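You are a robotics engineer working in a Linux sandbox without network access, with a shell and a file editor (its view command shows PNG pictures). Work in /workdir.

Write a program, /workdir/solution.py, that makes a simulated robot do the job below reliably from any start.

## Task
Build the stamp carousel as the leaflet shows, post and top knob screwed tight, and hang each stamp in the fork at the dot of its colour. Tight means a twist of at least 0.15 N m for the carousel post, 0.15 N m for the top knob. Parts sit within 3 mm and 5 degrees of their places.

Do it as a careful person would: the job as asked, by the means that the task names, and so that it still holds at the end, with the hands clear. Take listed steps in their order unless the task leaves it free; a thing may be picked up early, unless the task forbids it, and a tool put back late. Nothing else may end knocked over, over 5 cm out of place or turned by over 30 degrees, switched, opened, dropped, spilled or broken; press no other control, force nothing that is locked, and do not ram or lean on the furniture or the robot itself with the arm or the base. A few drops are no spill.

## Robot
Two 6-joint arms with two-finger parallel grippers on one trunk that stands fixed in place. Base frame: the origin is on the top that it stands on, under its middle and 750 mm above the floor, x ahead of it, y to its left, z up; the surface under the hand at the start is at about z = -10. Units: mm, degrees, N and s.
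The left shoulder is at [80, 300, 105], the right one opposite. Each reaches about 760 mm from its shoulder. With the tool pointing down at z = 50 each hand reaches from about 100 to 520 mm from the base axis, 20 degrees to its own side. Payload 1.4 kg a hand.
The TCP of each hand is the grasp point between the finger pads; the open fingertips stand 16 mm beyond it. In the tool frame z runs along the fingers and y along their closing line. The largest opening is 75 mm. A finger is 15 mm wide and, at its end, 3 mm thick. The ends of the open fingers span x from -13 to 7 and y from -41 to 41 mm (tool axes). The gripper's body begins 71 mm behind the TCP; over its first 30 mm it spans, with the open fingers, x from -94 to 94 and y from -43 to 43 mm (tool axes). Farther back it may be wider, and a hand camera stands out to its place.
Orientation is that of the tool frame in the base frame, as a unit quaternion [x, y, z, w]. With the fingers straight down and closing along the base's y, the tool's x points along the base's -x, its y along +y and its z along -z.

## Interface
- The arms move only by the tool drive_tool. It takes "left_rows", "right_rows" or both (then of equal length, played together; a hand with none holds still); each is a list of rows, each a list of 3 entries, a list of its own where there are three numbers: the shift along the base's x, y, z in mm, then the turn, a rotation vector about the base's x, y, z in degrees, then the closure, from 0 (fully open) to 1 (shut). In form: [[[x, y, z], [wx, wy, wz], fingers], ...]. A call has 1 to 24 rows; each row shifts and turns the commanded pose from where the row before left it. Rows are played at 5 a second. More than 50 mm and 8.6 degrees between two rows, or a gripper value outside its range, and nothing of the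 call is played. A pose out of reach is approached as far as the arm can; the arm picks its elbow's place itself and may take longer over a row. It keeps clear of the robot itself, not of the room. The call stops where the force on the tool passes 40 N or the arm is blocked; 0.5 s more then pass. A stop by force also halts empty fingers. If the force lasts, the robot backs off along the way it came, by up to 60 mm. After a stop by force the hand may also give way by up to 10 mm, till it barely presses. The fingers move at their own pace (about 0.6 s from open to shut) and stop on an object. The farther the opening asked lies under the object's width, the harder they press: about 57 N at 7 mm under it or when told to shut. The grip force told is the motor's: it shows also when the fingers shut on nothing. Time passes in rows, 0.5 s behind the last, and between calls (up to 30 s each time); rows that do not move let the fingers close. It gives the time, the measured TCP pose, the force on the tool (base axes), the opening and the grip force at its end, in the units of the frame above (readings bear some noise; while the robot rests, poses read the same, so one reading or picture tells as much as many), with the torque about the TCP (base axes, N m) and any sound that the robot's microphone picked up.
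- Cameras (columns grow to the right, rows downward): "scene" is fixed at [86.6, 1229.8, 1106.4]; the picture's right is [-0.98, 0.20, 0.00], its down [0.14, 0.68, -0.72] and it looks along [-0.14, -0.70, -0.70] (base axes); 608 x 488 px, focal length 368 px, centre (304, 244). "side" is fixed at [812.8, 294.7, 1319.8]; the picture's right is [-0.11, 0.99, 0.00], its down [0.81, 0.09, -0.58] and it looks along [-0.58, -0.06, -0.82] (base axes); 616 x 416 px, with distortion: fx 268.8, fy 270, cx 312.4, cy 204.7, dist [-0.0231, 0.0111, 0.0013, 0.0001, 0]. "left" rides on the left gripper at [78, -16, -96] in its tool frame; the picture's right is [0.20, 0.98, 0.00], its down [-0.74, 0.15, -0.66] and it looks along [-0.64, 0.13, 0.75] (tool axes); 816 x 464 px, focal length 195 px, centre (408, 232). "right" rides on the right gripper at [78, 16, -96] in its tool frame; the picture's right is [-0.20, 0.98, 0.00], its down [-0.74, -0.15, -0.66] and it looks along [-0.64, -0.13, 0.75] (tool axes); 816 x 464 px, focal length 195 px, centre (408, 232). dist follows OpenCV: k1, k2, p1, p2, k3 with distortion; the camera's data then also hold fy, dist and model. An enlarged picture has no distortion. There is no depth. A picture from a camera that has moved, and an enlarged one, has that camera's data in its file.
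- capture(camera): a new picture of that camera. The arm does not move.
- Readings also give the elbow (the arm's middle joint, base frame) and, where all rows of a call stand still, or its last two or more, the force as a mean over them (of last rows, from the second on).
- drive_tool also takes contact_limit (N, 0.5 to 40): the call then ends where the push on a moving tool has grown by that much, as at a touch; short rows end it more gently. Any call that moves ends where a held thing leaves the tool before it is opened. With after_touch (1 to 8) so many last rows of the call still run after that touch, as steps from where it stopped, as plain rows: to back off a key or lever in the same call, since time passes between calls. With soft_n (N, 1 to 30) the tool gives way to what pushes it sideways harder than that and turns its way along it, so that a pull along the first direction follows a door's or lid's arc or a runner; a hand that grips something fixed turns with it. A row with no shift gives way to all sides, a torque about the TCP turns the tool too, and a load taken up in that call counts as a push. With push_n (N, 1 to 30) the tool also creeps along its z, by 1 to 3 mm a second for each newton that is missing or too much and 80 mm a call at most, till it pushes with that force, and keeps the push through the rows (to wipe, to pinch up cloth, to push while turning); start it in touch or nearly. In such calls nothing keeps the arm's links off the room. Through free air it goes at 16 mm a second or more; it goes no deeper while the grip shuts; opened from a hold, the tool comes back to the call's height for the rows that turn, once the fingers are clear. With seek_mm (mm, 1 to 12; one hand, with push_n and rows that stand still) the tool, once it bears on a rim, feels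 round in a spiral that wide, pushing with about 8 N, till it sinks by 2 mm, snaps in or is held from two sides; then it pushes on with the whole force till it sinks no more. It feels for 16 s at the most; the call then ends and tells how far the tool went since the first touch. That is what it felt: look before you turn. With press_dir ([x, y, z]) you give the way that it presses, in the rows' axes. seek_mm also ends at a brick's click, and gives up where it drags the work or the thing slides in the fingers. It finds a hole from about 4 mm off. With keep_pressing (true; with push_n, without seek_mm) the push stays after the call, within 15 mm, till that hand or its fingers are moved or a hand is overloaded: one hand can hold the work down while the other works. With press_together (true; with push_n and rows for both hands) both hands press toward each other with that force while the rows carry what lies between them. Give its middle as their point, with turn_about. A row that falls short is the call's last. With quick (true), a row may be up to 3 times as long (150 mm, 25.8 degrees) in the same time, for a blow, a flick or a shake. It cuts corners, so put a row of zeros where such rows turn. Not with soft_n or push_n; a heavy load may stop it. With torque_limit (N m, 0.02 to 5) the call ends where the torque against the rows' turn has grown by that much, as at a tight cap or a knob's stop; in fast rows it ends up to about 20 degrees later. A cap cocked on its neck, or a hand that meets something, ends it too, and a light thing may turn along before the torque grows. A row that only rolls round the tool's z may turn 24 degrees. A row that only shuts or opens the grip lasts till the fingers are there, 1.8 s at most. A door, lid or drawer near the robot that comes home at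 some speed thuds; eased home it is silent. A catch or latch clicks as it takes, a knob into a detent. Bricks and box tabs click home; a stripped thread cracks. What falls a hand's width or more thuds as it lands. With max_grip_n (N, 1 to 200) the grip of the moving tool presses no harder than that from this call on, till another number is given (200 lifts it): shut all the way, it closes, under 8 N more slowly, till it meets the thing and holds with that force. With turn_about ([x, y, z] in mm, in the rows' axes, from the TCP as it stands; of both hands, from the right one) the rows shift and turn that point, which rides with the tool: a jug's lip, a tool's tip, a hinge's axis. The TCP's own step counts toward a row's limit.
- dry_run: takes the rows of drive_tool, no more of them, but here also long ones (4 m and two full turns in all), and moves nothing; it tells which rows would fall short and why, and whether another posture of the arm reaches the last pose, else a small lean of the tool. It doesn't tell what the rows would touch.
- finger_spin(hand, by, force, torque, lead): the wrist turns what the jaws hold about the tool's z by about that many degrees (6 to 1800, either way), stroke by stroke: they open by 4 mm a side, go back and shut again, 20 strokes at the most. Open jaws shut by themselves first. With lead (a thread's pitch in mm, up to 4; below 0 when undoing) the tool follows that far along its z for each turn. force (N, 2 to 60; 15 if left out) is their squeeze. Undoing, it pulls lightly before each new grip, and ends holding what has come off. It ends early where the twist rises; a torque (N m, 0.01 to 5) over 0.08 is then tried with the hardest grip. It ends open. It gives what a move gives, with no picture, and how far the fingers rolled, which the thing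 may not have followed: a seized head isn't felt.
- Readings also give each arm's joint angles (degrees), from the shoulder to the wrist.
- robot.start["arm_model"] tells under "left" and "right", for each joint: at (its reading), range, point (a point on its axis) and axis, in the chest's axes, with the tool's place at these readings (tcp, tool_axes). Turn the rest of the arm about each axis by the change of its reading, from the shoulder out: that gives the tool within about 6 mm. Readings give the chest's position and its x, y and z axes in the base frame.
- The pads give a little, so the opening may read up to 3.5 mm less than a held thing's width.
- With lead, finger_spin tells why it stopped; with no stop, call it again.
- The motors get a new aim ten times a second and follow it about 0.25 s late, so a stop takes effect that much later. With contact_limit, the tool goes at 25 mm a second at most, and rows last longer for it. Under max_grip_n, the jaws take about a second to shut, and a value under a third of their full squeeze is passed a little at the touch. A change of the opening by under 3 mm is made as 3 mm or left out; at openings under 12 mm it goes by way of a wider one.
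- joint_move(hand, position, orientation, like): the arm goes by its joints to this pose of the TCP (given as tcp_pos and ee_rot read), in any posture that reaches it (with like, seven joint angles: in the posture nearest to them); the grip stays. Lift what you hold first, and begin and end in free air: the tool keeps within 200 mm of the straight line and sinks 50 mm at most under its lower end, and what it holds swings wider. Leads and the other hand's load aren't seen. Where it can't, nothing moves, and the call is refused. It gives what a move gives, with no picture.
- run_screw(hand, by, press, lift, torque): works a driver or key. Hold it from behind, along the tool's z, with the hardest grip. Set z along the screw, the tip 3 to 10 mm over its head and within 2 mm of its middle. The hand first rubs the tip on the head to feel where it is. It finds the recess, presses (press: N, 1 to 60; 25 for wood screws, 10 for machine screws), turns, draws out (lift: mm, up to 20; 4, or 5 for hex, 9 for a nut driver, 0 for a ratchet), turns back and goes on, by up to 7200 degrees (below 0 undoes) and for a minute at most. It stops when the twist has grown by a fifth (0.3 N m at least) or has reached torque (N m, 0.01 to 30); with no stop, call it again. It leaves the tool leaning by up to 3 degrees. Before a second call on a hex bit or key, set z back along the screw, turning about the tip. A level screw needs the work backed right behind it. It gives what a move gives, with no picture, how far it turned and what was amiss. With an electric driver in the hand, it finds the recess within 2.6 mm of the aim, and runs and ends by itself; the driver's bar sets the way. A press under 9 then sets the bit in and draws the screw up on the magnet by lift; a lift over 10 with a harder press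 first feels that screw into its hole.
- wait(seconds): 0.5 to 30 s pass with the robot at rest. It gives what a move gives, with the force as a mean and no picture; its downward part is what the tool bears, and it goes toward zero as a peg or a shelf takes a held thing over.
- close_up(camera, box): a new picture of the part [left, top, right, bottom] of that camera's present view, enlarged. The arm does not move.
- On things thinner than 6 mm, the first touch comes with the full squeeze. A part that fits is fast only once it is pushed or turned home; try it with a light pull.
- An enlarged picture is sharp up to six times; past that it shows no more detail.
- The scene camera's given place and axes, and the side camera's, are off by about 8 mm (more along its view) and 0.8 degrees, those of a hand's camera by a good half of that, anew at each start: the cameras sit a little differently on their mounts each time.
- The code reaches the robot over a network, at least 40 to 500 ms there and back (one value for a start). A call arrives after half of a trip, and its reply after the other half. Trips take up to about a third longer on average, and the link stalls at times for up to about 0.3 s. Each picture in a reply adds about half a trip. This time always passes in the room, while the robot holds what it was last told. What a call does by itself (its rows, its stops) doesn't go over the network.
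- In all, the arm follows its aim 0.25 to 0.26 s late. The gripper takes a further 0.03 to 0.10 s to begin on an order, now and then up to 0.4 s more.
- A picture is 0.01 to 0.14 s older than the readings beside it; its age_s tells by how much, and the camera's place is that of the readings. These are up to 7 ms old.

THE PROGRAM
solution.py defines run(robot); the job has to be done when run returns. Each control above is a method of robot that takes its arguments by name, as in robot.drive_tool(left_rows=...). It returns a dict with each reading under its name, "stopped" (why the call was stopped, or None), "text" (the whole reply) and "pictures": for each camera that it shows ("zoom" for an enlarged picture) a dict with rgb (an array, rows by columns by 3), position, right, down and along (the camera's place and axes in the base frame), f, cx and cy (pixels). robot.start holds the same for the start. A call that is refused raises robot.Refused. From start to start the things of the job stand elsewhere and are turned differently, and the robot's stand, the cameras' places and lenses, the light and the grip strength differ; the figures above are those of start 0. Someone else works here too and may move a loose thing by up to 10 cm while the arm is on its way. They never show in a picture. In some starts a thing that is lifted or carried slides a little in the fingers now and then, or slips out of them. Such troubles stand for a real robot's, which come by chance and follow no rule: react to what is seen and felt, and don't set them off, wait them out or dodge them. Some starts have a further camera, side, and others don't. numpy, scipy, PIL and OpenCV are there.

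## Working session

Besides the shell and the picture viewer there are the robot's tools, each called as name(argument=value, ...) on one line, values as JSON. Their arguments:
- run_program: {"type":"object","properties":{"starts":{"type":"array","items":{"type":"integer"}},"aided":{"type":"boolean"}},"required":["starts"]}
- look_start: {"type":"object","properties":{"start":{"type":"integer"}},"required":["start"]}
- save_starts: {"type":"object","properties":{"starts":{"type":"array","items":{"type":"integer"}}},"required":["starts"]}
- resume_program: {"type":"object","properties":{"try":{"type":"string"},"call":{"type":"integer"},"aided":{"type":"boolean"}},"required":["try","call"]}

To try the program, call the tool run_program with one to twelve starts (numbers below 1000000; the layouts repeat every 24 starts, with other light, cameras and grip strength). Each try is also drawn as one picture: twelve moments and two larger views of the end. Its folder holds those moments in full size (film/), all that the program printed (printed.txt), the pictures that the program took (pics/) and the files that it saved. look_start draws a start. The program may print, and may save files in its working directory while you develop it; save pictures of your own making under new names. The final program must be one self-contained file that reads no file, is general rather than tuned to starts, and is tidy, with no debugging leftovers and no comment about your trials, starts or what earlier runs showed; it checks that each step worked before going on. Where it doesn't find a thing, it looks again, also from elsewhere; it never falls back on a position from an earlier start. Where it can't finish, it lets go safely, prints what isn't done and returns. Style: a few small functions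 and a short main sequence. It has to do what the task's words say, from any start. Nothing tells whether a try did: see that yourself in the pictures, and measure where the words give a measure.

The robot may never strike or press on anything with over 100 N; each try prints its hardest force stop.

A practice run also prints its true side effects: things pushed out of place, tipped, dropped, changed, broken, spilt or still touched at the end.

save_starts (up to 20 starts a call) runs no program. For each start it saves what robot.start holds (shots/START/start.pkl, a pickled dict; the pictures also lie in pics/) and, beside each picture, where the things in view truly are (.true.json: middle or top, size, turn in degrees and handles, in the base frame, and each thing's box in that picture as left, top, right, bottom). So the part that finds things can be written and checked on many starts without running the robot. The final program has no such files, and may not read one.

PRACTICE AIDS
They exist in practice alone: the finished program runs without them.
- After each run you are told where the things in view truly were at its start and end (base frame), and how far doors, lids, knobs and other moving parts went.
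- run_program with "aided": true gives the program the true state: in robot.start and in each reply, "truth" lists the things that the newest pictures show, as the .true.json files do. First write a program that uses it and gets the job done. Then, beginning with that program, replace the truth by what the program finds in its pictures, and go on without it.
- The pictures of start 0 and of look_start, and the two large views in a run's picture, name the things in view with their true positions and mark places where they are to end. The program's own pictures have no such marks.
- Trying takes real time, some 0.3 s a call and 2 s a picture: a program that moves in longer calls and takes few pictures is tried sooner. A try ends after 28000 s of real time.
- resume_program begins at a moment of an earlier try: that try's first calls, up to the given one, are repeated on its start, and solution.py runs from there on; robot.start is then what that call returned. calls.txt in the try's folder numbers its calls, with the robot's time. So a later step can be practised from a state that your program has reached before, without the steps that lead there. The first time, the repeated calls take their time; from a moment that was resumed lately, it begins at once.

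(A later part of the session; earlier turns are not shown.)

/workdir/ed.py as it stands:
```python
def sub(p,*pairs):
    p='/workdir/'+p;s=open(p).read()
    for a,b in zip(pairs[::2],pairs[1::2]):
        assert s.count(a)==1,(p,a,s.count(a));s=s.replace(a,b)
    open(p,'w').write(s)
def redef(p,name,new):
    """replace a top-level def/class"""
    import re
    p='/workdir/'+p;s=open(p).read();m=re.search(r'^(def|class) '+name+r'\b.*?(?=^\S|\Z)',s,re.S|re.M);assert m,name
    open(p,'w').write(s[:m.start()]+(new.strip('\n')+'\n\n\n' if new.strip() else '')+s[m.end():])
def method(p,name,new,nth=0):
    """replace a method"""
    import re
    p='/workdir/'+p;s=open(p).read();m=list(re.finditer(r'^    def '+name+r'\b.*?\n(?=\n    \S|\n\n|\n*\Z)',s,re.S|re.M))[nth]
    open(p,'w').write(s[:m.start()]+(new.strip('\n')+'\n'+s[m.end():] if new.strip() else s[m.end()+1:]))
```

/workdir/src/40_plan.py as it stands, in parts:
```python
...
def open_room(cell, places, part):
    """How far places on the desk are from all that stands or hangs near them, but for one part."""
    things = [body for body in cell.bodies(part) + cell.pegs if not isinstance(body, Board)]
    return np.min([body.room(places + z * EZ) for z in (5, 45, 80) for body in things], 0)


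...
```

```bash
cd /workdir && cat src/40_plan.py src/60_skills.py
```

```text
# ---------------------------------------------------------------- planning

TILTS = np.array([-90, -70, -55, -40, -25, -12, 0, 8, 16, 24, 32, 40, 48, 55, 62, 70, 80, 90, 105, 120,
                  132, 140, 148, 165, 180])
TURNS = np.arange(0, 360, 15)
LINK_BALLS = [(1, (0, 0, 150), 40), (1, (0, 0, 205), 40), (2, (0, 0, 0), 52), (2, (60, 0, 55), 42),
              (2, (120, 0, 60), 38), (2, (180, 0, 60), 38), (3, (0, 0, 0), 45), (3, (60, 0, 35), 45),
              (3, (74, 0, 68), 40), (4, (0, 0, 0), 42), (5, (45, 0, 0), 40), (6, (45, 0, -118), 20)]


class Cell:
    """The robot's arms and what is known of the things round them."""

    def __init__(self, robot):
        commands = {}
        self.arms = [Arm(robot, "left", commands), Arm(robot, "right", commands)]
        self.parts, self.handled, self.upset = make_parts(), None, False
        self.foot, self.wheel = self.parts["foot"], self.parts["wheel"]
        self.desk, self.boards, self.pegs, self.walls = Board(4000, 4000, np.eye(4)), [], [], []
        self.fixtures = [pillar([(60, 0), (60, 100)], np.eye(4)),
                         pillar([(34, 0), (34, 150), (50, 150), (50, 800)], turned(EY, -18, 85 * EZ))]
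        for T in pose([(60, 300, 0), (60, -300, 0)]):
            self.fixtures += [Box((-48, -120, 0), (48, 120, 76), T),
                              pillar([(74, 0), (74, 152), (55, 152), (55, 175)], T)]

    def bodies(self, *without):
        placed = [part for part in self.parts.values() if part.T is not None and part not in without]
        return placed + self.fixtures + self.walls + self.boards + [self.desk]

    def stack(self, *kinds):
        return [part for part in self.parts.values() if part.mounted and type(part) in kinds]

    def loose(self):
        return [part for part in self.parts.values() if not part.mounted and part.T is not None]

    def missing(self):
        return [part for part in self.parts.values() if part.T is None]

    def other(self, arm):
        return self.arms[arm is self.arms[0]]


def pillar(profile, T):
    body = Part("pillar", profile)
    body.T = T
    return body


def hand_balls(arm, gap):
    balls = [(*arm.camera[:3, 3] + (10, 0, -11), 23)]
    balls += [(x, y, -84, 18) for x in (-78, -44, -10) for y in (-36, 0, 36)]
    balls += [(x, side * (gap / 2 + 20), -70, 13) for x in (-85, -58, -30, -5) for side in (-1, 1)]
    for z in (14.5, 9, 2, -7, -18, -33, -52):
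        back, front, thick = (np.interp(-z, -FINGER[:, 0], column) for column in FINGER.T[1:])
        balls += [(x, side * (gap + thick) / 2, z, thick / 2) for side in (-1, 1)
                  for x in np.linspace(back + .7 * thick, front - thick / 2, 4)]
    return np.array(balls)


def arm_balls(arm, q, gap=None, load=None):
    """Centres and radii of balls that fill the arm, for each row of angles; finer if given a gap."""
    frames = [arm.mount @ T for T in links(q)]
    centres = np.stack([frames[link][..., :3, :] @ (*at, 1) for link, at, _ in LINK_BALLS], -2)
    radii = np.array([r for _, _, r in LINK_BALLS], float)
    balls = np.array([(-44, 0, -70, 80), (-10, 0, -15, 55)]) if gap is None else hand_balls(arm, gap)
    if load:
        balls = np.vstack([balls, np.insert(apply(load.in_hand, load.outline[::2]), 3, 1, 1)])
    carried = np.insert(balls[:, :3], 3, 1, 1) @ frames[6][..., :3, :].swapaxes(-1, -2)
    return np.concatenate([centres, carried], -2), np.r_[radii, balls[:, 3]]


def berthed(arm, margin):
    centres, radii = arm_balls(arm, arm.berth)
    return Balls(centres, np.maximum(radii, 45) + margin)


def clearance(cell, arm, q, gap, bodies, travelling=False):
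    """The least distance, up to 25 mm, from the arm to the bodies and the other arm, for each row of angles."""
    centres, radii = arm_balls(arm, q, gap, travelling and arm.load)
    room, radii = np.full(centres.shape[:-1], 25.), np.broadcast_to(radii, centres.shape[:-1])
    for body in bodies + [berthed(cell.other(arm), 20)]:
        local = apply(inv(body.T), centres)
        near = norm(local - local.clip(*body.bounds)) < radii + 25
        if near.any():
            distance = body.distance(local[near]) - radii[near]
            room[near] = np.minimum(room[near], distance if travelling else body.leeway * distance + body.give)
    return room.min(-1)


def detours(arm, goal):
    """Paths to the goal angles that rise ever higher and draw in ever more."""
    lifts = grid((0, 10, 22, 45), (0, 15, 35)) @ [(0, 0, -1, 1, 0, 0), (0, -1, 1, 0, 0, 0)]
    for inward in (0, .5, 1):
        for first, second in sorted(((a, b) for a in lifts for b in lifts), key=lambda ab: np.abs(ab).sum()):
            up, over = np.clip([arm.q + first, goal + second], LOWEST, HIGHEST + arm.calibration[0].clip(max=0))
            corners = np.array([arm.q, up, inward * arm.berth + (1 - inward) * (up + over) / 2, over, goal])
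            yield resampled(corners, 48, np.r_[0, np.cumsum(norm(np.diff(corners, axis=0)) + 1e-6)])[1:]


def travel(cell, arm, goal):
    """Takes the arm to the goal angles by the shortest detour that keeps clear."""
    best, other = (np.inf, None), cell.other(arm)
    if abs(other.q - other.berth).max() > 8 and goal is not arm.berth:
        travel(cell, other, other.berth)
    gap, bodies = max(arm.gap, arm.opening), cell.bodies(arm.load)
    ends = np.minimum(clearance(cell, arm, np.array([arm.q, goal]), gap, bodies, True) - 2, 14)
    needed = np.interp(np.arange(48), [0, 9, 38, 47], [ends[0], 14, 14, ends[1]])
    for path in detours(arm, goal):
        lack = (needed - clearance(cell, arm, path, gap, bodies, True)).max()
        if lack < best[0] - .5 or lack <= 0:
            best = lack, path
        if lack <= 0:
            break
    if best[0] > 10:
        raise NoWay("no free way for the arm")
    arm.bias, arm.haven = arm.bias / 2, None
    arm.follow(best[1], .8 if arm.load else 1.)
    arm.haven = arm.tool


def viewpoints(cell, place):
    """Brings an arm to look down at a place, from a new side each time."""
    swing, slant, roll, skew = grid(TURNS[::2], (10, 25, 40, 55), TURNS[::3], (-35, 0, 35)).T
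    back = np.maximum(150, (165 - place[2]) / np.cos(np.radians(slant)))
    tools = turned(EZ, swing, place) @ turned(EY, 180 - slant) @ lifted(turned(EZ, roll), -back) @ turned(EX, skew)
    q = np.array([arm.solve(tools) for arm in cell.arms])
    eyes = np.array([(tools @ arm.camera)[:, :3, 3] for arm in cell.arms])
    sides, screens = unit(eyes - place), [body for body in cell.bodies() if not isinstance(body, Board)]
    costs = 8 * abs(sides[..., 2] - .76) + back / 150 + abs(skew) / 100
    for arm, angles, eye, cost in zip(cell.arms, q, eyes, costs):
        cost += norm(angles - arm.q) / 200 + norm(place - arm.mount[:3, 3]) / 100
        for near in place + 15 * heading(TURNS[::6]):
            cost += 2 * np.any([body.hides(eye, near) for body in screens], 0)
        cramped = clearance(cell, arm, angles, None, cell.bodies(), True) < 14
        cost[cramped | (arm.slack(angles) < 3) | (tools[:, 2, 2] > -.5) | (not arm.ready)] = np.inf
    for _ in range(min(12, np.isfinite(costs).sum())):
        best = np.unravel_index(costs.argmin(), costs.shape)
        with suppress(NoWay):
            travel(cell, cell.arms[best[0]], q[best])
            yield cell.arms[best[0]]
        costs += 3 * (unit(sides[..., :2]) @ unit(sides[best][:2])) ** 2
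        costs[best] = np.inf


def grasp(part, tilt, turn):
    """The tool's pose in a part's frame, tilted about the closing line and turned about the part's axis."""
    cos, sin = np.cos(np.radians(tilt)), abs(np.sin(np.radians(tilt)))
    overlap = 6 - 2 * sin ** 2
    height = part.pinch + overlap * cos - np.where(cos < 0, -.35, 1) * (6 - 5.7 * sin)
    return turned(EZ, turn) @ lifted(turned(EY, 180 - tilt), height) @ lifted(np.eye(4), overlap - 16)


def backed(hold, part):
    """A grasp drawn back till the fingers are clear of the part."""
    beyond = (part.height - part.pinch) * hold[..., 2, 2] ** 2 + 14 * hold[..., 2, 0] ** 2
    return hold @ lifted(np.eye(4), -22 - beyond)


def grasp_costs(cell, part, way, shape=None):
    """How awkward each arm, tilt and turn of the grasp is for a part that rests at way[0] and moves along way."""
    grasps, ghost = grasp(part, TILTS[:, None], TURNS), copy.copy(part)
    for top in cell.bodies():
        if isinstance(top, (Board, Leaflet)) or top is cell.foot:
            way = pose(top.T[:3, 2] * max(0, -top.room(apply(way[0], part.outline)).min())) @ way
    tools = np.array([T @ grasps for T in way] + [way[0] @ backed(grasps, part)])
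    costs, ghost.T = [], way[0]
    for arm in cell.arms:
        q = arm.solve(tools)
        spare, room = arm.slack(q).min(0), np.zeros(grasps.shape[:2])
        usable = (spare > 0) & (np.ptp(q[..., 5], axis=0) < 90) & (tools[0, ..., 2, 2] < -.3) & arm.ready
        if usable.any():
            opened = clearance(cell, arm, q[[0, -1]][:, usable], part.width + 12, cell.bodies(part) + [shape or ghost])
            holding = clearance(cell, arm, q[:-1, usable], part.width, cell.bodies(part))
            room[usable] = np.vstack([opened, holding]).min(0)
        strain = (TILTS[:, None] / 25) ** 2 + (q[0, ..., 4] / 40) ** 2 + (q[0, ..., 5] / 120) ** 2
        strain = strain + sum(8 * np.exp(-(norm(q[0] - angles) / 35) ** 2) for angles in arm.shunned)
        costs.append(np.where(room > 1.5, strain + 25 / room.clip(1) + 12 / (spare.clip(0) + 1.5), np.inf))
    return np.array(costs)


def clockwise_room(usable):
    """For each grasp, the degrees that it can turn on clockwise."""
    ahead = np.cumprod([np.roll(usable, k, -1) for k in range(len(TURNS))], 0)
    return (ahead.sum(0) - 1) * TURNS[1]


def pairings(taking, leaving):
    """The costs of carrying a part, by the spin about its axis that it is left with, arm, tilt and turn."""
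    return np.array([taking + np.roll(leaving, -spin, -1) for spin in range(len(TURNS))])


def cheapest(cell, *options):
    """Of options, each the costs of pairings and a pose, the cheapest: its pose as spun, arm, tilt and turn."""
    options = [option for option in options if option[0].min() < np.inf]
    if not options:
        raise NoWay("no grasp within reach")
    costs, T = min(options, key=lambda option: option[0].min())
    spin, arm, tilt, turn = np.unravel_index(costs.argmin(), costs.shape)
    return T @ turned(EZ, TURNS[spin]), cell.arms[arm], TILTS[tilt], TURNS[turn]


def lifting(T):
    return [T, lifted(T, 28)]


def open_room(cell, places, part):
    """How far places on the desk are from all that stands or hangs near them, but for one part."""
    things = [body for body in cell.bodies(part) + cell.pegs if not isinstance(body, Board)]
    return np.min([body.room(places + z * EZ) for z in (5, 45, 80) for body in things], 0)


def free_spots(cell, part, radius):
    """Level places in the open, well apart from each other; the handiest for a part first."""
    places, foot = grid(np.arange(90, 600, 15), np.arange(-520, 560, 15), [0]), cell.foot.T[:3, 3]
    outside, *rims = (board.beside(places) for board in [cell.desk] + cell.boards)
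    places[:, 2] = BOARD * (np.min(rims, 0) < 0)
    room = open_room(cell, places, part)
    cramped = np.min([norm(places - foot)] + [norm((places - arm.mount[:3, 3])[:, :2]) for arm in cell.arms], 0) < 170
    costs = norm(places - foot) + norm(places - part.middle) / 2 - 3 * room.clip(max=radius + 60) + 300 * cramped
    costs[np.min([room - 16, *np.abs(rims) - 6, -outside - 70], 0) < radius] = np.inf
    while np.isfinite(costs.min()):
        place = places[costs.argmin()]
        costs[norm(places - place) < 55] = np.inf
        yield pose(place)


def laid(part, T, spot):
    """A part's pose when it is turned like T and rests with its middle over a spot."""
    lowest = apply(T, part.outline)[:, 2].min()
    return spot @ pose(-np.r_[apply(T, part.height / 2 * EZ)[:2], lowest]) @ T


# ---------------------------------------------------------------- handling

CARRYING_GRIP = 40
SHUT = 1
END_ON = abs(TILTS + 40) < 20  # grasps in which the camera looks along the part's axis and cannot judge its lean


def close_view(arm, part):
    return View(arm, part.middle, max(2 * part.radius, part.height) + 28)


def spins(part, angles):
    return turned(EZ, [0] if type(part) is Part else angles)


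def refit(cell, arm, part):
    """Looks closely at a resting part and corrects its pose."""
    view, others, ghost = close_view(arm, part), cell.bodies(part), copy.copy(part)
    stages = [([part.T], 8), (part.T @ spins(part, np.arange(-18, 19, 6)), 16)]
    if track(ghost, view, stages, (5, 5, 2, 3, 3, 8), others) < .38:
        raise Trouble(f"the {part.name} is not where it was")
    if isinstance(part, Stamp) and label_vote(view, ghost, ghost.T) < -.2:
        raise Trouble(f"the {part.name} faces the other way")
    part.T = ghost.T
    if lean(part.T) < 4:
        part.T = aligned(part.T)
        fit(part, [view], (3, 3, 1, .3, .3, 4), others, 1)


def refit_stack(cell, arm):
    """Corrects the pose of what is built so far. The wheel may have spun, or tipped toward its stamps."""
    stand, wheel = Group(cell.stack(Part)), cell.wheel
    if wheel.mounted:
        group, view = Group(cell.stack(Wheel, Stamp)), View(arm, wheel.middle, 200)
        tilt, others = 3 if isinstance(cell.handled, Stamp) else .25, cell.loose() + cell.stack(Part)
        tips = nudged(aligned(wheel.T), np.c_[np.zeros((9, 3)), np.r_[[0 * EZ], tilt * heading(45 * np.arange(8))]])
        stages = [([wheel.T], 3), (np.vstack(tips[:, None] @ spins(wheel, [-3, 0, 3])), 4),
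                  (wheel.T @ spins(wheel, np.arange(-15, 16, 3)), 10)]
    else:
        group, view = stand, View(arm, cell.stack(Part)[:2][-1].middle, 140)
        tilt, others, stages = .25, cell.loose(), [([stand.T], 8), ([stand.T], 16)]
    before = group.T
    if track(group, view, stages, (4, 4, 2, tilt, tilt, 3 if wheel.mounted else .01), others) < .35:
        group.T = before
        raise Trouble("the carousel is not where it was")
    if wheel.mounted:
        stand.T = pose(wheel.T[:3, 3] - before[:3, 3]) @ stand.T


def measure_load(cell, arm):
    """Looks at how the held part sits in the fingers, where it may have slid, swung or spun.

    A stamp's spin shows only in its block, and is left alone while the wheel hides that."""
    part, view = arm.load, close_view(arm, arm.load)
    corners = apply(part.T, grid((-18, 18), (-8, 8), [17]))
    spin = .3 if isinstance(part, Stamp) and cell.wheel.hides(corners, view.eye).mean() > .5 else 6
    swings = view.tool @ turned(EY, np.arange(-16, 17, 4), 10 * EZ) @ pose(-10 * EZ) @ part.in_hand
    spun = spins(part, spin * np.linspace(-2, 2, 7))
    stages = [(poses, 8) for poses in ([part.T], part.T @ spun, np.vstack(swings[:, None] @ spun))]
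    pads = view.tool @ turned(EX, 90)
    share = track(part, view, stages, (2, 2, .5, spin / 3, spin, 5), cell.stack(Wheel, Stamp), pads, (-1, 0, 1))
    if share < .3 or not arm.pinches(part):
        raise Trouble(f"the {part.name} has slipped")
    part.in_hand = inv(view.tool) @ part.T


def reach_for(cell, arm, part, hold):
    """Brings the open fingers round a part."""
    cell.handled, arm.opening = part, part.width + 16
    travel(cell, arm, arm.solve(part.T @ backed(hold, part)))
    if part.mounted:
        refit_stack(cell, arm)
    else:
        refit(cell, arm, part)
    arm.settle(part.T @ backed(hold, part), 2.5)
    arm.line(part.T @ hold @ pose(-3 * EZ))
    arm.settle(part.T @ hold, 2.2)


def pinch(arm, part, force):
    arm.grip(0, force)
    if not arm.pinches(part):
        raise Trouble(f"missed the {part.name}")


def clasp(cell, arm, part, hold):
    reach_for(cell, arm, part, hold)
    offset = apply(inv(part.T @ hold), arm.tool[:3, 3])
    pinch(arm, part, CARRYING_GRIP)
    arm.load, part.in_hand, part.mounted = part, inv(hold @ pose(offset * (1, 0, 1))), False


def pick(cell, arm, part, hold):
    clasp(cell, arm, part, hold)
    arm.line(lifting(arm.tool)[-1])
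    measure_load(cell, arm)


def hover(arm, T, tolerance=2):
    """Brings the held part to a nearby pose."""
    arm.settle(T @ inv(arm.load.in_hand), tolerance)


def touch_down(arm, goal):
    """Eases the tool down toward a pose till it bears on something. Gives the height that is left."""
    before, left = np.inf, arm.tool[2, 3] - goal[2, 3]
    while -4 < left < before - 3:
        arm.rock(lifted(goal, left - 7))
        before, left = left, arm.tool[2, 3] - goal[2, 3]
    return left


def lower(arm, T, margin=2.7):
    """Lowers the held part, hopping round in a spiral while it is caught. Tells whether it rests at the pose."""
    goal = T @ inv(arm.load.in_hand)
    left = touch_down(arm, goal)
    for hop in range(1, 14):
        if left < margin:
            break
        aside = pose(hop ** .5 * heading(137.5 * hop)) @ goal
        arm.rock(lifted(aside, left + 2))
        left = touch_down(arm, aside)
    return -1.5 * margin < left < margin


def release(arm, part):
    arm.load = None
    arm.grip(part.width + 12)
    arm.haven = part.T @ backed(inv(part.T) @ arm.tool, part)
    arm.line(arm.haven)


def put_down(cell, arm, T):
    part = arm.load
    travel(cell, arm, arm.solve(lifting(T)[-1] @ inv(part.in_hand)))
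    with suppress(Trouble):
        measure_load(cell, arm)
    hover(arm, lifted(T, 7), 3)
    lower(arm, T)
    part.T = T
    release(arm, part)
    refit(cell, arm, part)


def aside_options(cell, part, leaving):
    """Poses on free spots, standing or lying, with the costs of taking a part there and on to the grasps of leaving."""
    taking, lying = grasp_costs(cell, part, lifting(part.T)), lean(part.T) > 60
    attitudes = [part.T, turned(EX, 106)] if lean(part.T) > 130 else [part.T]
    spots = free_spots(cell, part, max(part.radius, lying * part.height / 2))
    for rank, spot in enumerate(islice(spots, 12 if taking.min() < np.inf else 0)):
        upright = grasp_costs(cell, part, lifting(spot))
        onward = pairings(upright, upright if leaving is None else leaving).min((1, 2, 3), keepdims=True).clip(max=99)
        onward = onward[-np.arange(len(TURNS))] if isinstance(part, Stamp) and leaving is not None else onward.min()
        yield pairings(taking, upright) + onward + rank / 2, spot
        for attitude in attitudes if lying and rank < 4 else []:
            for T in laid(part, attitude, spot @ turned(EZ, TURNS[::3])):
                there = grasp_costs(cell, part, lifting(T))
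                rest = min((pairings(there, upright) + onward).min(), 110 + lean(T)) + rank / 2
                yield pairings(taking, there)[:1 if isinstance(part, Stamp) else None] + rest, T


def drag_options(cell, shape, lump):
    """Short ways from the ends and the middle of a shape toward the open, with the costs of moving it along them."""
    ground = apply(shape.T, shape.outline)[:, 2].min()
    spine = apply(shape.T, np.outer(np.linspace(.05, 1, 7), shape.height * EZ)) * (1, 1, 0) + ground * EZ
    for start, step in product(spine[1::2], 25 * heading(TURNS[::2])):
        places = start + np.outer(range(4), step + EZ)
        kerbs = [board.beside(places) for board in cell.boards if ground < BOARD / 2]
        room = np.min([open_room(cell, places, lump), -cell.desk.beside(places) - 60, *kerbs], 0)
        if room.min() >= min(room[0], shape.height / 2):
            swept = open_room(cell, np.linspace(spine, spine + 3 * step, 7), lump).min(1)
            snags = swept.min() < min(swept[0], shape.radius)
            stretch = min(abs(norm(places[-1] - arm.mount[:3, 3]) - 350) for arm in cell.arms if arm.ready)
            way = pose(places - step if lump.radius == SHUT else places)
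            yield grasp_costs(cell, lump, way, shape)[None] + 100 * snags + stretch / 8 - min(room[-1], 90), way


def drag_out(cell, part):
    """Moves a part that cannot be grasped as it rests: drags it by any hold, or else pushes it with shut fingers."""
    shape = copy.copy(part)
    part.lose()
    for radius in (14, 22, 31, SHUT):
        lump = Part(part.name, [(radius, 0), (radius, 20)], pinch=9)
        with suppress(NoWay):
            way, arm, tilt, turn = cheapest(cell, *drag_options(cell, shape, lump))
            hold, arm.opening = grasp(lump, tilt, turn), lump.width + 12
            travel(cell, arm, arm.solve(way[0] @ backed(hold, lump)))
            with suppress(Trouble):
                expected = shape.middle
                refit(cell, arm, shape)
                way = pose(shape.middle - expected) @ way
            arm.settle(way[0] @ hold, 2.5)
            arm.grip(0, 15)
            arm.line(way[-1] @ hold)
            lump.T, part.lost_at = way[-1], way[-1, :3, 3]
            return release(arm, lump)


def set_aside(cell, part, leaving=None):
    """Stands a part on a free spot, fit for the grasps of leaving; or at least lays it there more handily."""
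    try:
        T, arm, tilt, turn = cheapest(cell, *aside_options(cell, part, leaving))
    except NoWay:
        if part is not cell.wheel:
            drag_out(cell, part)
        raise
    pick(cell, arm, part, grasp(part, tilt, turn))
    put_down(cell, arm, T)


def clear_round(cell, point, radius, *staying):
    for part in cell.loose():
        if part not in staying and norm((part.middle - point)[:2]) < radius + part.radius:
            set_aside(cell, part)


def sight_stack(cell, arm, tool):
    """Looks at the stack from the very pose that the hand will have when its load hides it."""
    travel(cell, arm, arm.solve(tool))
    arm.settle(tool, 4)
    refit_stack(cell, arm)


def fetch(cell, part, way):
    """Carries a part to the far end of its way, changing grasp or arm if it must. Gives the arm and the spin."""
    for relays in range(4):
        leaving = grasp_costs(cell, part, way)
        if np.isinf(leaving.min()):
            break
        if part.name not in ("post", "wheel"):
            leaving[:, END_ON] += 25
        costs = pairings(grasp_costs(cell, part, lifting(part.T)), leaving)[:1 if isinstance(part, Stamp) else None]
        if costs.min() < 24 + 20 * relays:
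            spin, arm, tilt, turn = cheapest(cell, (costs, np.eye(4)))
            if part is cell.wheel:
                sight_stack(cell, arm, way[-1] @ spin @ grasp(part, tilt, turn))
            pick(cell, arm, part, grasp(part, tilt, turn))
            travel(cell, arm, arm.solve(way[-1] @ spin @ inv(part.in_hand)))
            return arm, spin
        set_aside(cell, part, leaving)
    raise Trouble(f"no way to bring the {part.name} to its place")
```

```bash
cd /workdir && cat src/70_build.py src/80_main.py
```

```text
# ---------------------------------------------------------------- assembly

SEATS = {"post": 16, "collar": 68, "wheel": 79, "spacer": 98, "knob": 108}
THREADS = {"post": 4, "knob": 5}
TIGHT, AT_STOP = .15, .36
TIGHTENING_TURN = 36
FORK, FORK_APPROACH = 67.8, 112


def feel_tip(arm, T):
    """Rests the held part on a tip, to either side of its bore. Gives how far over the pose it then stands."""
    heights = []
    for aside in T @ inv(arm.load.in_hand) @ pose([5.5 * EY, -5.5 * EY]):
        arm.rock(lifted(aside, 9))
        heights.append(touch_down(arm, aside))
        arm.rock(lifted(aside, heights[-1] + 5))
    return max(heights)


def slip_over(arm, T, overlap):
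    """Lowers the held part over a tip; by touch where it sinks too little to tell by eye."""
    if overlap < 5:
        T = lifted(T, feel_tip(arm, T) - overlap)
        hover(arm, lifted(T, overlap + 3))
    return lower(arm, T, min(5.5, overlap / 2))


def stack_on(cell, part):
    """Puts a part over the stud or the post."""
    foot, seat = cell.foot, SEATS[part.name] + THREADS.get(part.name, 0)
    tip = max(apply(below.T, below.height * EZ)[2] for below in cell.stack(Part)) - foot.T[2, 3]
    if not cell.wheel.mounted:
        clear_round(cell, foot.middle, cell.wheel.radius + 10, part, cell.parts["collar"], cell.wheel)
    arm, spin = fetch(cell, part, foot.T @ lifted(np.eye(4), [seat, tip + 22]))
    for above in (18, 6, 6, 6):
        measure_load(cell, arm)
        hover(arm, foot.T @ lifted(spin, tip + above))
        if part is not cell.wheel:
            refit_stack(cell, arm)
        if above < 10 and slip_over(arm, foot.T @ lifted(spin, seat), tip - seat - 1):
            break
    else:
        raise Trouble(f"the {part.name} does not go down")
    part.T, part.mounted = foot.T @ lifted(spin, seat), True
    release(arm, part)
    return arm


def arc(part, hold, start, end):
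    """The tool's poses while it turns a part clockwise from one angle to another."""
    angles = np.linspace(start, end, 25)[1:]
    return part.T @ lifted(turned(EZ, -angles), -angles / 150) @ hold


def tighten(arm, part, hold, start, rubbing):
    """Turns on in small steps, pressing down so that the foot stays put. Gives the twists and the angle reached."""
    twists = []
    pinch(arm, part, 200)
    for end in start + np.arange(4, TIGHTENING_TURN + 1, 4):
        arm.through(arc(part, hold, end - 4, end), press=10)
        twists.append(arm.twist - rubbing)
        if not .07 < max(twists) < AT_STOP:
            break
    arm.follow(arm.q[None], .25)
    return twists, end


def screw(cell, part):
    """Spins a part down with a light grip, which slips at the seat, then tightens it with a firm one."""
    proud = np.clip(part.T[2, 3] - seat(cell, part)[2, 3], 0, THREADS[part.name])
    costs = grasp_costs(cell, part, [lifted(part.T, -proud), part.T])
    room = clockwise_room(costs < max(14, costs.min() + 8)).clip(max=195)
    costs = np.where(room >= 75, costs / 4 - room / 15, np.inf)
    sweep, (_, arm, tilt, turn) = room.flat[costs.argmin()], cheapest(cell, (costs[None], part.T))
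    hold, rubbing, tight_steps = grasp(part, tilt, turn), [], 0
    reach_for(cell, arm, part, hold)
    for _ in range(0, 360 * (THREADS[part.name] + 4), sweep - TIGHTENING_TURN):
        end = sweep - TIGHTENING_TURN * (proud - sweep / 360 < .5)
        pinch(arm, part, max(8, 200 / part.width))
        arm.through(arc(part, hold, 0, end), 1)
        rubbing.append(arm.twist)
        if end < sweep:
            twists, end = tighten(arm, part, hold, end, np.clip(np.median(rubbing), .1, .15))
            tight_steps += sum(twist > TIGHT for twist in twists)
            if tight_steps >= 8 or max(twists) >= AT_STOP:
                print(f"The {part.name} is tightened with {max(twists):.2f} N m.")
                part.T = seat(cell, part)
                release(arm, part)
                return arm
        arm.grip(part.width + 14)
        sunk = min(proud, end / 360)
        part.T, proud = lifted(part.T, -sunk), proud - sunk
        arm.through(arc(part, hold, end, 0), 2, quick=True)
        arm.rock(part.T @ hold)
    raise Trouble(f"the {part.name} does not tighten")


def fork(cell, stamp, out=FORK, above=0):
    """A stamp's pose at the fork of its colour, label outward."""
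    facing = cell.wheel.T @ turned(EZ, 45 * list(COLOURS).index(stamp.colour))
    return facing @ turned(EZ, 90, (out, 0, Wheel.PLATE - Stamp.CHIN + above))


def steer(cell, arm, out, above, tolerance):
    """Brings the held stamp, by eye, to a place before its fork or in it, where the wheel hides most of it."""
    stamp, chin = arm.load, pose(Stamp.CHIN * EZ)
    for _ in range(3):
        hover(arm, fork(cell, stamp, out, above))
        refit_stack(cell, arm)
        if out > cell.wheel.radius:
            measure_load(cell, arm)
        miss = twist_between(stamp.T @ chin, fork(cell, stamp, out, above) @ chin)
        if norm(miss * (1, 1, .4, .2, .2, .6)) < tolerance:
            break


def hang(cell, stamp):
    """Slides a stamp into its fork; one that hangs there badly is first drawn out."""
    way = [fork(cell, stamp), fork(cell, stamp, FORK_APPROACH, 10)]
    clear_round(cell, way[1][:3, 3], stamp.radius + 8, stamp)
    if stamp.mounted:
        _, arm, tilt, turn = cheapest(cell, (grasp_costs(cell, stamp, way)[None], stamp.T))
        clasp(cell, arm, stamp, grasp(stamp, tilt, turn))
        arm.haven = way[1] @ inv(stamp.in_hand)
        hover(arm, lifted(stamp.T, 8), 3)
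    else:
        arm, _ = fetch(cell, stamp, way)
    steer(cell, arm, 102, 10, 2.5)
    steer(cell, arm, FORK + 2, 8, 4)
    steer(cell, arm, FORK, .5, 1.5)
    stamp.T, stamp.mounted = fork(cell, stamp), True
    release(arm, stamp)
    return arm


def seat(cell, part):
    return fork(cell, part) if isinstance(part, Stamp) else cell.foot.T @ pose(SEATS[part.name] * EZ)


def check_seat(cell, arm, part):
    """Looks whether a part is at its place on the carousel. Tells whether it sits well there."""
    place, shown = seat(cell, part), copy.copy(getattr(part, "head", part))
    others = [body for body in cell.stack(Part, Stamp) if body is not part]
    poses = [place, fork(cell, part, FORK + 12)] if isinstance(part, Stamp) else [place]
    view = View(arm, apply(place, shown.core.mean(0)), np.ptp(shown.core) + 40)
    share = track(shown, view, [(poses, 6)], (3, 3, .3, .3, .3, .1), others)
    good = norm((shown.T - place)[:3, 3]) < 2.2
    if share + search(shown, [view], [shown.T], 0, 1, others) < 1.05:
        part.lose()
    else:
        part.T, part.mounted = place if good else shown.T, True
    return part.mounted and good


def install(cell, part):
    """Puts a part in its place, screws it tight if it has a thread, and checks how it sits."""
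    arm = None
    if isinstance(part, Stamp):
        arm = None if part.done else hang(cell, part)
    elif not part.mounted:
        arm = stack_on(cell, part)
    if part.name in THREADS:
        arm = screw(cell, part)
    if arm:
        refit_stack(cell, arm)
        if part is not cell.wheel and not check_seat(cell, arm, part):
            raise Trouble(f"the {part.name} does not sit right")
    part.done = True


# ---------------------------------------------------------------- recovery

def leave_load(cell, arm):
    """Puts the held part down on a free spot, standing or lying as it is held, and as level as the arm allows."""
    part, lying = arm.load, lean(arm.load.T) > 45
    spots = islice(free_spots(cell, part, max(part.radius, lying * part.height / 2)), 20)
    swings = turned(arm.tool[:3, 1], [0, -10, 10, -20, 20]) @ (part.T if lying else aligned(part.T))
    for T, spot in product(swings, spots):
        poses = laid(part, T, spot @ turned(EZ, TURNS))
        q = arm.solve(np.array(lifting(poses)) @ inv(part.in_hand))
        room = np.minimum(arm.slack(q), clearance(cell, arm, q, part.width + 12, cell.bodies(part))).min(0)
        if room.max() > 3:
            return put_down(cell, arm, poses[np.where(room > 3, norm(q[0] - arm.q), np.inf).argmin()])
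    raise Trouble(f"no place to leave the {part.name}")


def free_hand(cell, arm):
    """Draws a hand back into the open, and puts down what it still holds."""
    if arm.load:
        arm.grip(0, CARRYING_GRIP)
        arm.load = arm.load if arm.pinches(arm.load) else None
    if not arm.load and not arm.opening:
        arm.grip(max(arm.gap, cell.handled.width) + 12)
    start = arm.tool
    way_out = 15 * EZ if arm.haven is None else (arm.haven - start)[:3, 3]
    if norm(way_out) > 4:
        arm.haven = None
        with suppress(Trouble):
            arm.line(lifted(start, max(0, way_out[2])))
            arm.line(pose(way_out) @ start)
    arm.commands.clear()
    if arm.load:
        leave_load(cell, arm)


def respot(cell, group, spot, levels):
    """Finds the wheel or the foot again near where it was. Gives the arm that looks at it."""
    before = group.T
    places = before[:3, 3] * (1, 1, 0) + grid(*2 * [np.arange(-140, 141, 4)], levels)
    for arm in islice(viewpoints(cell, before[:3, 3]), 4):
        if spot(group, View(arm), places) > .45:
            return next(viewpoints(cell, group.T[:3, 3]), arm)
        group.T = before
    raise Trouble(f"cannot find the {group.first.name}")


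def relocate(cell):
    """Finds the wheel and the carousel again."""
    wheel, stand = cell.wheel, Group(cell.stack(Part))
    arm = respot(cell, Group([wheel] + cell.stack(Stamp)), spot_wheel, (BOARD / 2, SEATS["wheel"]))
    wheel.mounted = wheel.T[2, 3] > BOARD
    if wheel.mounted:
        stand.T = pose(wheel.T[:3, 3] * (1, 1, 0))
    else:
        refit(cell, arm, wheel)
        arm = respot(cell, stand, spot_foot, [0])
    refit_stack(cell, arm)


def inspect(cell, parts):
    """Looks from several sides whether parts are at their places on the carousel."""
    for arm in islice(viewpoints(cell, cell.stack(Part)[-1].middle), 3):
        refit_stack(cell, arm)
        for part in list(parts):
            good = check_seat(cell, arm, part)
            part.done = good and isinstance(part, Stamp)
            if good:
                parts.remove(part)
        if not parts:
            break


def recover(cell, part):
    """Frees the hands, and finds out anew where the carousel and the parts in doubt are."""
    try:
        for arm in cell.arms:
            free_hand(cell, arm)
    finally:
        for doubtful in {part, cell.handled} - {None, cell.wheel, *(arm.load for arm in cell.arms)}:
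            if not doubtful.mounted:
                doubtful.lose()
    relocate(cell)
    inspect(cell, {part, *cell.stack(Stamp)} - {cell.wheel})
    search_desk(cell)
    if part.T is None:
        raise Trouble(f"cannot find the {part.name}")


# ---------------------------------------------------------------- the job

HANGING_ORDER = ["yellow", "green", "blue", "red", "black", "orange", "white", "purple"]
TRIES = 10


def undone(cell):
    names = [*SEATS, *(colour + " stamp" for colour in HANGING_ORDER)]
    return [cell.parts[name] for name in names if not cell.parts[name].done]


def attempt(robot, cell, part):
    """Tries once to install a part. After the last one, it checks that all stamps still hang."""
    try:
        if cell.upset or part.T is None:
            recover(cell, part)
        cell.upset = False
        install(cell, part)
        if not undone(cell):
            inspect(cell, cell.stack(Stamp))
    except (Trouble, robot.Refused) as trouble:
        print(f"Setback with the {part.name}: {trouble}")
        cell.upset, part.done = True, False
        for arm in cell.arms:
            arm.shunned.append(arm.q)


def build(robot, cell):
    """Installs the parts in their order; a stamp that cannot be hung is passed over."""
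    tries = Counter()
    while pending := [part for part in undone(cell) if tries[part] < TRIES or part.name in SEATS]:
        if tries[pending[0]] == TRIES:
            break
        tries[pending[0]] += 1
        attempt(robot, cell, pending[0])


def stand_clear(robot, cell):
    for arm in 2 * cell.arms:
        with suppress(Trouble, robot.Refused):
            free_hand(cell, arm)
            if abs(arm.q - arm.berth).max() > 8:
                travel(cell, arm, arm.berth)


def run(robot):
    cell = Cell(robot)
    try:
        survey(cell)
        build(robot, cell)
    except (Trouble, robot.Refused) as trouble:
        print(f"Cannot begin: {trouble}")
    stand_clear(robot, cell)
    left = ", ".join(part.name for part in undone(cell))
    print(f"Not done: {left}" if left else "The carousel is built and all stamps hang.")
```

```bash
cd /workdir && ls -t dev | head -8; ls -t /tmp/*.py | head -5; f=$(ls -t /tmp/*.py dev/*.py | head -1); echo $f; cat $f
```

```text
sim.py
p9.py
p8.py
p7.py
p6.py
p5.py
p4.py
p3.py
/tmp/res_main.py
/tmp/map.py
dev/sim.py
"""planner-only simulation on true layouts"""
from off import *
import off,traceback
from truth import truth,starts
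NAMES={'foot':'carousel foot','post':'carousel post','collar':'brass collar','wheel':'stamp wheel','spacer':'nylon spacer','knob':'top knob'}
class Rob: pass
def drive(s,aims,pace=1.,rest=4,**o):
    s.motors=s.aim=np.array(aims[-1]);s.gap=s.opening if s.opening else getattr(s,'w',0);s.gn=o.get('max_grip_n',getattr(s,'gn',200));s.twist=.1 if s.gn<100 else .5
    if s.load:s.load.T=s.tool@s.load.in_hand
Arm.drive=drive;Arm.lead=lambda s,q,sense,press=0:0*q+1e-6*sense
Arm.settle=lambda s,g,t=0:s.follow(s.solve(g)[None])
for f in('refit','refit_stack','measure_load','check_seat'):setattr(off,f,lambda *a,**k:1)
off.lower=lambda arm,T,s=0:arm.follow(arm.solve(T@inv(arm.load.in_hand))[None]) or True
out=[];_r=off.reach_for;_s=off.set_aside;_t=off.travel
def rf(cell,arm,part,hold):
    arm.w=part.width;r=_r(cell,arm,part,hold);out.append(f"{arm.name[0].upper()}{180-np.degrees(np.arctan2(-hold[2,0],hold[2,2]))%360:.0f}");return r
off.reach_for=rf
def sa(cell,part,*a):out.append('('+part.name[:3]);_s(cell,part,*a);out.append(')')
off.set_aside=sa
_d=off.drag_out
def dg(cell,part):
    T=part.T;out.append('DRAG');W=[];ch=off.cheapest
    def spy(*a):r=ch(*a);W.append(r[0]);return r
    off.cheapest=spy
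    for a in cell.arms:a.w=30
    try:_d(cell,part)
    finally:part.T=T;off.cheapest=ch
    if not W or abs(part.lost_at-W[-1][-1,:3,3]).max()>1:return
    d=W[-1][-1,:3,3]-W[-1][0,:3,3];part.T=pose(d*(1,1,0))@T;out.append(str(d[:2].round().astype(int)));raise Dragged
class Dragged(Exception):pass
off.drag_out=dg
def do(cell,p):
    for _ in range(4):
        try:return install(cell,p)
        except Dragged:pass
    raise Trouble('drags')
def make(s):
    T=truth(s);rob=Rob();rob.start=pickle.load(open(f'/workdir/shots/{s}/start.pkl','rb'));cell=Cell(rob);rng=np.random.default_rng(s)
    z0=T['carousel foot']['foot_top_z'][0]
    for n,p in cell.parts.items():
        t=T.get(NAMES.get(n)) or next((t for m,t in T.items() if m.endswith('stamp') and n.endswith('stamp') and m.split()[0]==n.split()[0]),None)
        if not t:continue
        if s%24==11 and n=='post':rng=np.random.default_rng(59);rng.choice([-1,1])
        ax=(EY if t['tilt']>90 and 'stamp' in n else EX)*rng.choice([-1,1])
        p.T=turned(EZ,t['yaw']-90*(n=='wheel'),np.array(t['centre'])-z0*EZ)@turned(ax,t['tilt'])@pose(-p.height/2*EZ)
    K=cell.parts['wheel'].T@turned(EZ,90);K[2,3]=8;y=bearing(K[:3,0]);y=min((-90,-139,180,-180),key=lambda a:abs(a-y))
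    cell.boards=[Board(230,270,K@pose((18.5,-26,0))),Board(150,250,K@pose((473.5,-38,0)))]
    D=turned(EZ,y,apply(K,(268,-40,-8)));cell.desk=Board(1200,800,D);cell.walls=[Box((0,-2000,0),(500,2000,2000),D@turned(EZ,a)@pose(d*EX)) for a,d in((90,400),(180,600))]
    L=T.get('carousel leaflet');cell.fixtures.append(Leaflet((turned(EZ,L['yaw'],(*L['centre'][:2],0))@pose(-96.5*EY) if L else D@pose((0,190,0)))@turned(EX,63.3)))
    cell.parts['foot'].mounted=True;cell.pegs=[pillar([(4, 0), (4, 12)], T) for T in cell.boards[0].T @ pose([(89, 115, 0), (-18, 26, 0)])]
    for a in cell.arms:
        a.calibration[3,2]=-z0
        if a.name=='left' or cell.parts['foot'].T[1,3]<60:a.ready=True;a.berth=PARKED;a.motors=PARKED.copy()
    return cell
if __name__=='__main__':
  for s in [int(x) for x in sys.argv[1:]] or starts():
    cell=make(s);out.clear();t0=time.time()
    for n in [*SEATS,*(c+' stamp' for c in HANGING_ORDER)]:
        p=cell.parts[n];out.append(' '+n[:3]+':')
        if p.T is None:continue
        try:do(cell,p)
        except Trouble as e:
            out.append(f'!!{e} {[x.name for x in traceback.extract_tb(e.__traceback__)][2:]}')
            if n in SEATS:break
            for a in cell.arms:a.load=None;a.motors=a.berth.copy()
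            p.T=None
    print(s,''.join(out),f'{time.time()-t0:.0f}s',flush=True)
```

```bash
cd /workdir && cat src/10_geom.py | head -40; cat src/20_arm.py
```

```text
"""Builds the stamp carousel and hangs the stamps, guided by the hand cameras.

Poses are 4x4 matrices in a frame like the base frame, but with the desk top at z = 0.
A part's own frame has its origin in the middle of its underside and z along its axis.
Lengths are in mm and angles in degrees.
"""
import copy
from collections import Counter
from contextlib import suppress
from functools import cached_property
from itertools import islice, product
from operator import itemgetter

import cv2
import numpy as np
from scipy import ndimage
from scipy.optimize import least_squares
from scipy.spatial.transform import Rotation

EX, EY, EZ = AXES = np.eye(3)


class Trouble(Exception):
    """A step did not work out."""


class NoWay(Trouble):
    """A move was not begun, since it could not be planned."""


# ---------------------------------------------------------------- geometry

def norm(v):
    return np.sqrt(np.einsum("...i,...i", v, v))


def unit(v):
    return v / (norm(v)[..., None] + 1e-12)


# ---------------------------------------------------------------- arms

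# An arm's calibration, by rows: joint offsets, sag per N m, play, mount twist, camera twist.
USUAL = np.array([[0, 0, 0, -1, 0, 0], [0, .04, .06, .22, .85, 0], [.15, 0, 0, .1, .15, .3],
                  [0, 0, 5, 0, -.8, 0], [0, 0, 0, 0, 0, 0]])
SPREAD = np.array([[.7, .7, .7, 2.5, 2.5, 2.5], [0, .04, .08, .3, .5, 0], [.07, .03, .03, .07, .1, .2],
                   [3, 3, 6, .5, .5, .1], [4, 4, 4, .5, .5, .5]])
CAMERAS = {"left": pose((77.9, -16.6, -96.8), (-34.32, -27.94, 74.72)),
           "right": pose((78.7, 17.3, -96.9), (-29.5, -36.24, 96.83))}
STIFFNESS = np.radians([80, 80, 80, 10, 10, 10])
ROCKING = np.outer(np.r_[np.repeat(1.9 * (-.9) ** np.arange(11), 2), 0, 0], (-1, -1, 1, -1, 1, -1))
WIDE_OPEN = 75


class Arm:
    """Moves an arm by its true joint angles, q, making up for its errors and its friction."""

    def __init__(self, robot, name, commands):
        self.robot, self.name = robot, name
        self.commands = commands  # the commanded poses of both arms, since a stop of either resets both
        self.nominal_mount = pose((60, 300 if name == "left" else -300, 105))
        self.calibration, self.play, self.load = USUAL.copy(), np.zeros(6), None
        self.bias, self.balance = np.zeros(6), np.ones(3)
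        self.motors = self.aim = self.reading(robot.start)
        self.gap = self.opening = robot.start[name + "_finger_gap"]
        self.ready, self.twist = False, 0
        self.berth, self.haven, self.shunned = self.q, self.tool, []

    @property
    def mount(self):
        return nudged(self.nominal_mount, self.calibration[3])

    @property
    def camera(self):
        return nudged(CAMERAS[self.name], self.calibration[4])

    @property
    def q(self):
        return self.motors + self.error(self.motors, self.play)

    @property
    def tool(self):
        return self.tool_at(self.motors, self.play)

    def error(self, motors, play):
        offset, sag, backlash = self.calibration[:3]
        return offset + sag * weight(motors) - backlash * play

    def tool_at(self, motors, play):
        return self.mount @ links(motors + self.error(motors, play))[-1]

    def solve(self, T):
        return joints(inv(self.mount) @ T)

    def slack(self, q):
        return slack(q - self.calibration[0])

    def lead(self, q, sense, press=0):
        """How far each motor's aim must lead for the joint to move up (sense 1) or down (-1), pressing down (N)."""
        frames, carried = links(q), self.load.newtons if self.load else 0
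        load = torques(frames, frames[-1][..., :3, 3], (press - carried) * EZ)
        band = [.4, .31, .34, .6, .7, .75] + abs(weight(q) + load) * [0, .115, .125, .65, .72, 0]
        return sense * band + self.bias - (.03 * weight(q) + load) / STIFFNESS

    def reading(self, reply):
        turn = Rotation.from_quat(reply[self.name + "_ee_rot"]).as_rotvec(degrees=True)
        return joints(inv(self.nominal_mount) @ pose(reply[self.name + "_tcp_pos"], turn))

    def take(self, reply):
        motors = self.reading(reply)
        self.play = np.clip(self.play + 4 * np.sign(self.aim - motors) * abs(motors - self.motors), -1, 1)
        self.motors, self.gap = motors, reply[self.name + "_finger_gap"]
        self.twist = reply[self.name + "_wrist_torque"][2]
        if self.load:
            self.load.T = self.tool @ self.load.in_hand

    def reset_aim(self):
        """Makes the commanded pose known again by setting it to where the arm is."""
        self.aim = np.clip(self.motors, LOWEST - 1, HIGHEST + 1)
        T = self.commands[self.name] = self.nominal_mount @ links(self.aim)[-1]
        like = self.robot.wait(seconds=.5)[self.name + "_joint angles"]
        with suppress(self.robot.Refused):
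            self.take(self.robot.joint_move(hand=self.name, position=T[:3, 3].tolist(), like=like,
                                            orientation=Rotation.from_matrix(T[:3, :3]).as_quat().tolist()))

    def row(self, aim):
        """The row that leads to an aim, rounded as the robot rounds it so that no error adds up."""
        command = self.commands[self.name]
        step = twist_between(command, self.nominal_mount @ links(aim)[-1])
        shift, turn = step[:3].round(1), step[3:].round(2)
        self.aim, self.commands[self.name] = aim, nudged(command, np.r_[shift, turn])
        return [shift.tolist(), turn.tolist(), float(np.clip(1 - self.opening / WIDE_OPEN, 0, 1))]

    def drive(self, aims, **options):
        """Plays motor aims, one to a row."""
        if self.name not in self.commands:
            self.reset_aim()
        for first in range(0, len(aims), 24):
            rows = [self.row(aim) for aim in aims[first:first + 24]]
            reply = self.robot.drive_tool(**{self.name + "_rows": rows}, **options)
            self.take(reply)
            if reply["stopped"] or "out of reach" in reply["text"]:
                self.aim = self.motors
                self.commands.clear()
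                raise Trouble(reply["stopped"] or "out of reach")

    def paced(self, aims, pace):
        """Evenly spaced aims along a chain of them, then a short rest."""
        aims = resampled(np.vstack([self.aim, aims]), 8 * len(aims))
        T = links(aims)[-1]
        steps = twist_between(T[:-1], T[1:])
        way = np.r_[0, np.cumsum(np.maximum(norm(steps[:, :3]) / 45, norm(steps[:, 3:]) / 8) + 1e-6)]
        return np.vstack([resampled(aims, int(way[-1] / pace) + 1, way)[1:]] + 4 * [aims[-1]])

    def aims(self, q, sense, press=0):
        if self.slack(q).min() < -6:
            raise Trouble("out of reach")
        return np.clip(q - self.error(q, sense) + self.lead(q, sense, press), LOWEST - 1.8, HIGHEST + 1.8)

    def follow(self, path, pace=1., press=0, **options):
        sense = np.zeros((len(path) + 1, 6))
        for i, step in enumerate(np.diff(np.vstack([self.q, path]), axis=0)):
            sense[i + 1] = np.clip(sense[i] + step / .15, -1, 1)
        self.drive(self.paced(self.aims(path, sense[1:], press), pace), **options)

    def through(self, poses, pace=.25, **options):
        self.follow(self.solve(poses), pace, **options)

    def line(self, goal, pace=.25):
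        self.through(nudged(self.tool, np.outer(np.linspace(0, 1, 13)[1:], twist_between(self.tool, goal))), pace)

    def rock(self, goal):
        """Eases the tool onto a nearby pose with small fading swings, which cancel the friction."""
        self.drive(self.aims(self.solve(goal), ROCKING), quick=True)
        self.play = np.zeros(6)

    def settle(self, goal, tolerance=1.5):
        """Brings the tool to a pose in free air."""
        if norm(twist_between(self.tool, goal)) > 6:
            self.line(goal)
        misses = []
        while not misses or misses[-1] > tolerance + (len(misses) / 5) ** 2:
            if len(misses) > 2 and min(misses[-3:]) > 8:
                raise Trouble("the hand is blocked")
            self.rock(goal)
            self.bias += (self.aim - self.motors - self.lead(self.q, 0)).clip(-1, 1) / (2.2 + len(misses))
            misses.append(norm(twist_between(self.tool, goal)))

    def grip(self, opening, force=200):
        self.opening = opening
        self.drive(3 * [self.aim], max_grip_n=force)

    def pinches(self, part):
        return -4 < self.gap - part.width < 2


def resampled(path, steps, way=None):
    way = np.arange(len(path)) if way is None else way
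    return np.stack([np.interp(np.linspace(0, way[-1], steps + 1), way, column) for column in path.T], -1)
```

```bash
cd /workdir && python3 - <<'E'
from ed import *
sub('src/60_skills.py',"""            swept = open_room(cell, np.linspace(spine, spine + 3 * step, 7), lump).min(1)
            snags = swept.min() < min(swept[0], shape.radius)
""","""            swept = open_room(cell, np.linspace(spine, spine + 3 * step, 7), lump)
            snags = np.mean(swept.min(0) < np.minimum(swept[0] - 1, shape.radius))
""","+ 100 * snags +","+ 300 * snags +")
E
cat dev/p9.py | head -40; cat dev/n4.py; grep -n "^def " dev/off.py
```

```text
from off import *
run='048_start334';st=[s for s in states(run) if s[1][0]=='find_parts'][-1];cell=revive(st[2]);ims=[]
P=apply(cell.boards[0].T,grid(np.arange(-130,130,.5),np.arange(-150,150,.5),[0])).reshape(520,600,3)
V=[view_of(run,*v[:4]) for v in st[1][1]];V.sort(key=lambda v:-v.shows(P[::20,::20].reshape(-1,3)).mean()*v.scale(cell.boards[0].T[:3,3]))
for v in V[:3]:
    im=sample(v.image,v.project(P))[:,:,::-1].astype(np.uint8).copy()
    for x,y in((89,112),(-18,26)):cv2.circle(im,(2*(y+150),2*(x+130)),14,(0,255,0),1)
    ims.append(im)
cv2.imwrite('/tmp/m.png',np.hstack(ims))
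from sim import *
import collections
def poke(cell,shape,tip=0):
    lump=Part('x',[(1,0),(1,20)],pinch=9);ground=apply(shape.T, shape.outline)[:, 2].min()
    for start in apply(shape.T, np.outer((.2, .5, .85), shape.height * EZ)):
        for step in 25 * heading(TURNS[::2]) + EZ:
            places = (*(start-step)[:2], ground) + np.outer(range(4), step)
            kerbs = [board.beside(places) for board in cell.boards if ground < BOARD / 2]
            room = np.min([open_room(cell, places, lump), -cell.desk.beside(places) - 60, *kerbs], 0)[1:]
            if room.min() >= min(room[0], shape.height / 2) and grasp_costs(cell, lump, pose(places), shape).min()<np.inf: return True
def scene(s,rng):
    cell=make(s);names=[*SEATS,*(c+' stamp' for c in HANGING_ORDER)];k=rng.choice([i for i in range(13) if i!=2 and cell.parts[names[i]].T is not None])
    for n in names[:k]:
        p=cell.parts[n];p.T,p.mounted=seat(cell,p),True
    p=cell.parts[names[k]];home=p.middle*(1,1,0);p.T=None
    for q in cell.loose():
        if k>2 and norm((q.middle-cell.foot.middle)[:2])<122:q.T=None
    for _ in range(999):
        at=home+rng.normal(0,50,3)*(1,1,0);rest=p.rests[rng.choice([2,2,3,0] if k>4 else [0,2] if p.name in('collar','spacer') else [2] if k==0 else [0,2,3,4])]
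        at[2]=8*(min(x.beside(at) for x in cell.boards)<0);T=laid(p,turned(EZ,rng.uniform(0,360))@rest,pose(at));P=apply(T,p.outline)
        if min(x.room(P).min() for x in cell.bodies())>-.1 and cell.desk.beside(P).max()<0:break
    p.T=T;return cell,p
def kind(cell,p):
    if any(c.min()<np.inf for c,_ in aside_options(cell,p,None)):return 'grasp'
    shape=copy.copy(p);p.T=None
    try:
        for r in(14,22,31):
            if any(c.min()<np.inf for c,_ in drag_options(cell,shape,Part('x',[(r,0),(r,20)],pinch=9))):return 'drag'
        return 'poke' if poke(cell,shape) else 'none'
    finally:p.T=shape.T
if __name__=='__main__':
    C=collections.Counter();t0=time.time()
    for k in range(int(sys.argv[1]),9999,2):
        rng=np.random.default_rng(k);s=int(rng.choice([x for x in range(23) if x!=10]));cell,p=scene(s,rng);r=kind(cell,p);C[r]+=1
        if r in('poke','none'):print(k,s,p.name,p.middle.round(),round(lean(p.T)),'foot',round(norm((p.middle-cell.foot.middle)[:2])),r,flush=True)
        if time.time()-t0>200:break
    print(C)
5:def wrap(angle): return (angle + 180) % 360 - 180
7:def oldlog(n): return pickle.load(open(sorted(glob.glob(f'/workdir/runs/{n}*'))[-1]+'/log.pkl','rb'))
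12:def oldview(l): return View(Arm(Fake(l),l['cam'],{}))
13:def draw(v,bodies=(),others=(),mask=True,im=None,col=(0,255,0)):
19:def records(run):
30:def withrgb(r): return dict(r,pictures={k:dict(p,rgb=cv2.imread(p['file'])[:,:,::-1].copy()) for k,p in r['pictures'].items()})
31:def tp(r,n):return pose(r[n+'_tcp_pos'],Rotation.from_quat(r[n+'_ee_rot']).as_rotvec(degrees=True))
32:def cp(p):return pose(p['position'],Rotation.from_matrix(np.array([p['right'],p['down'],p['along']]).T).as_rotvec(degrees=True))
33:def truths(R):
44:def refine_shape(make,p0,sigma,items,reaches=(2,1.5,1,.7,.5,.5,.4)):
63:def loadall(f):
74:def view_of(run,n,T,tool,gap):
77:def fits_of(runs,name,minshare=0):
86:def crop(v,b,im,m=1.25):
89:def replay_survey(run):
121:def zooms(run,name):
129:def revive(s, robot=None, made=None):
141:def states(run): return loadall(f'/workdir/runs/{run}/states.pkl')
142:def notes(run): return {x[0]:x for x in loadall(f'/workdir/runs/{run}/fits.pkl')}
143:def note_view(run,x):
```

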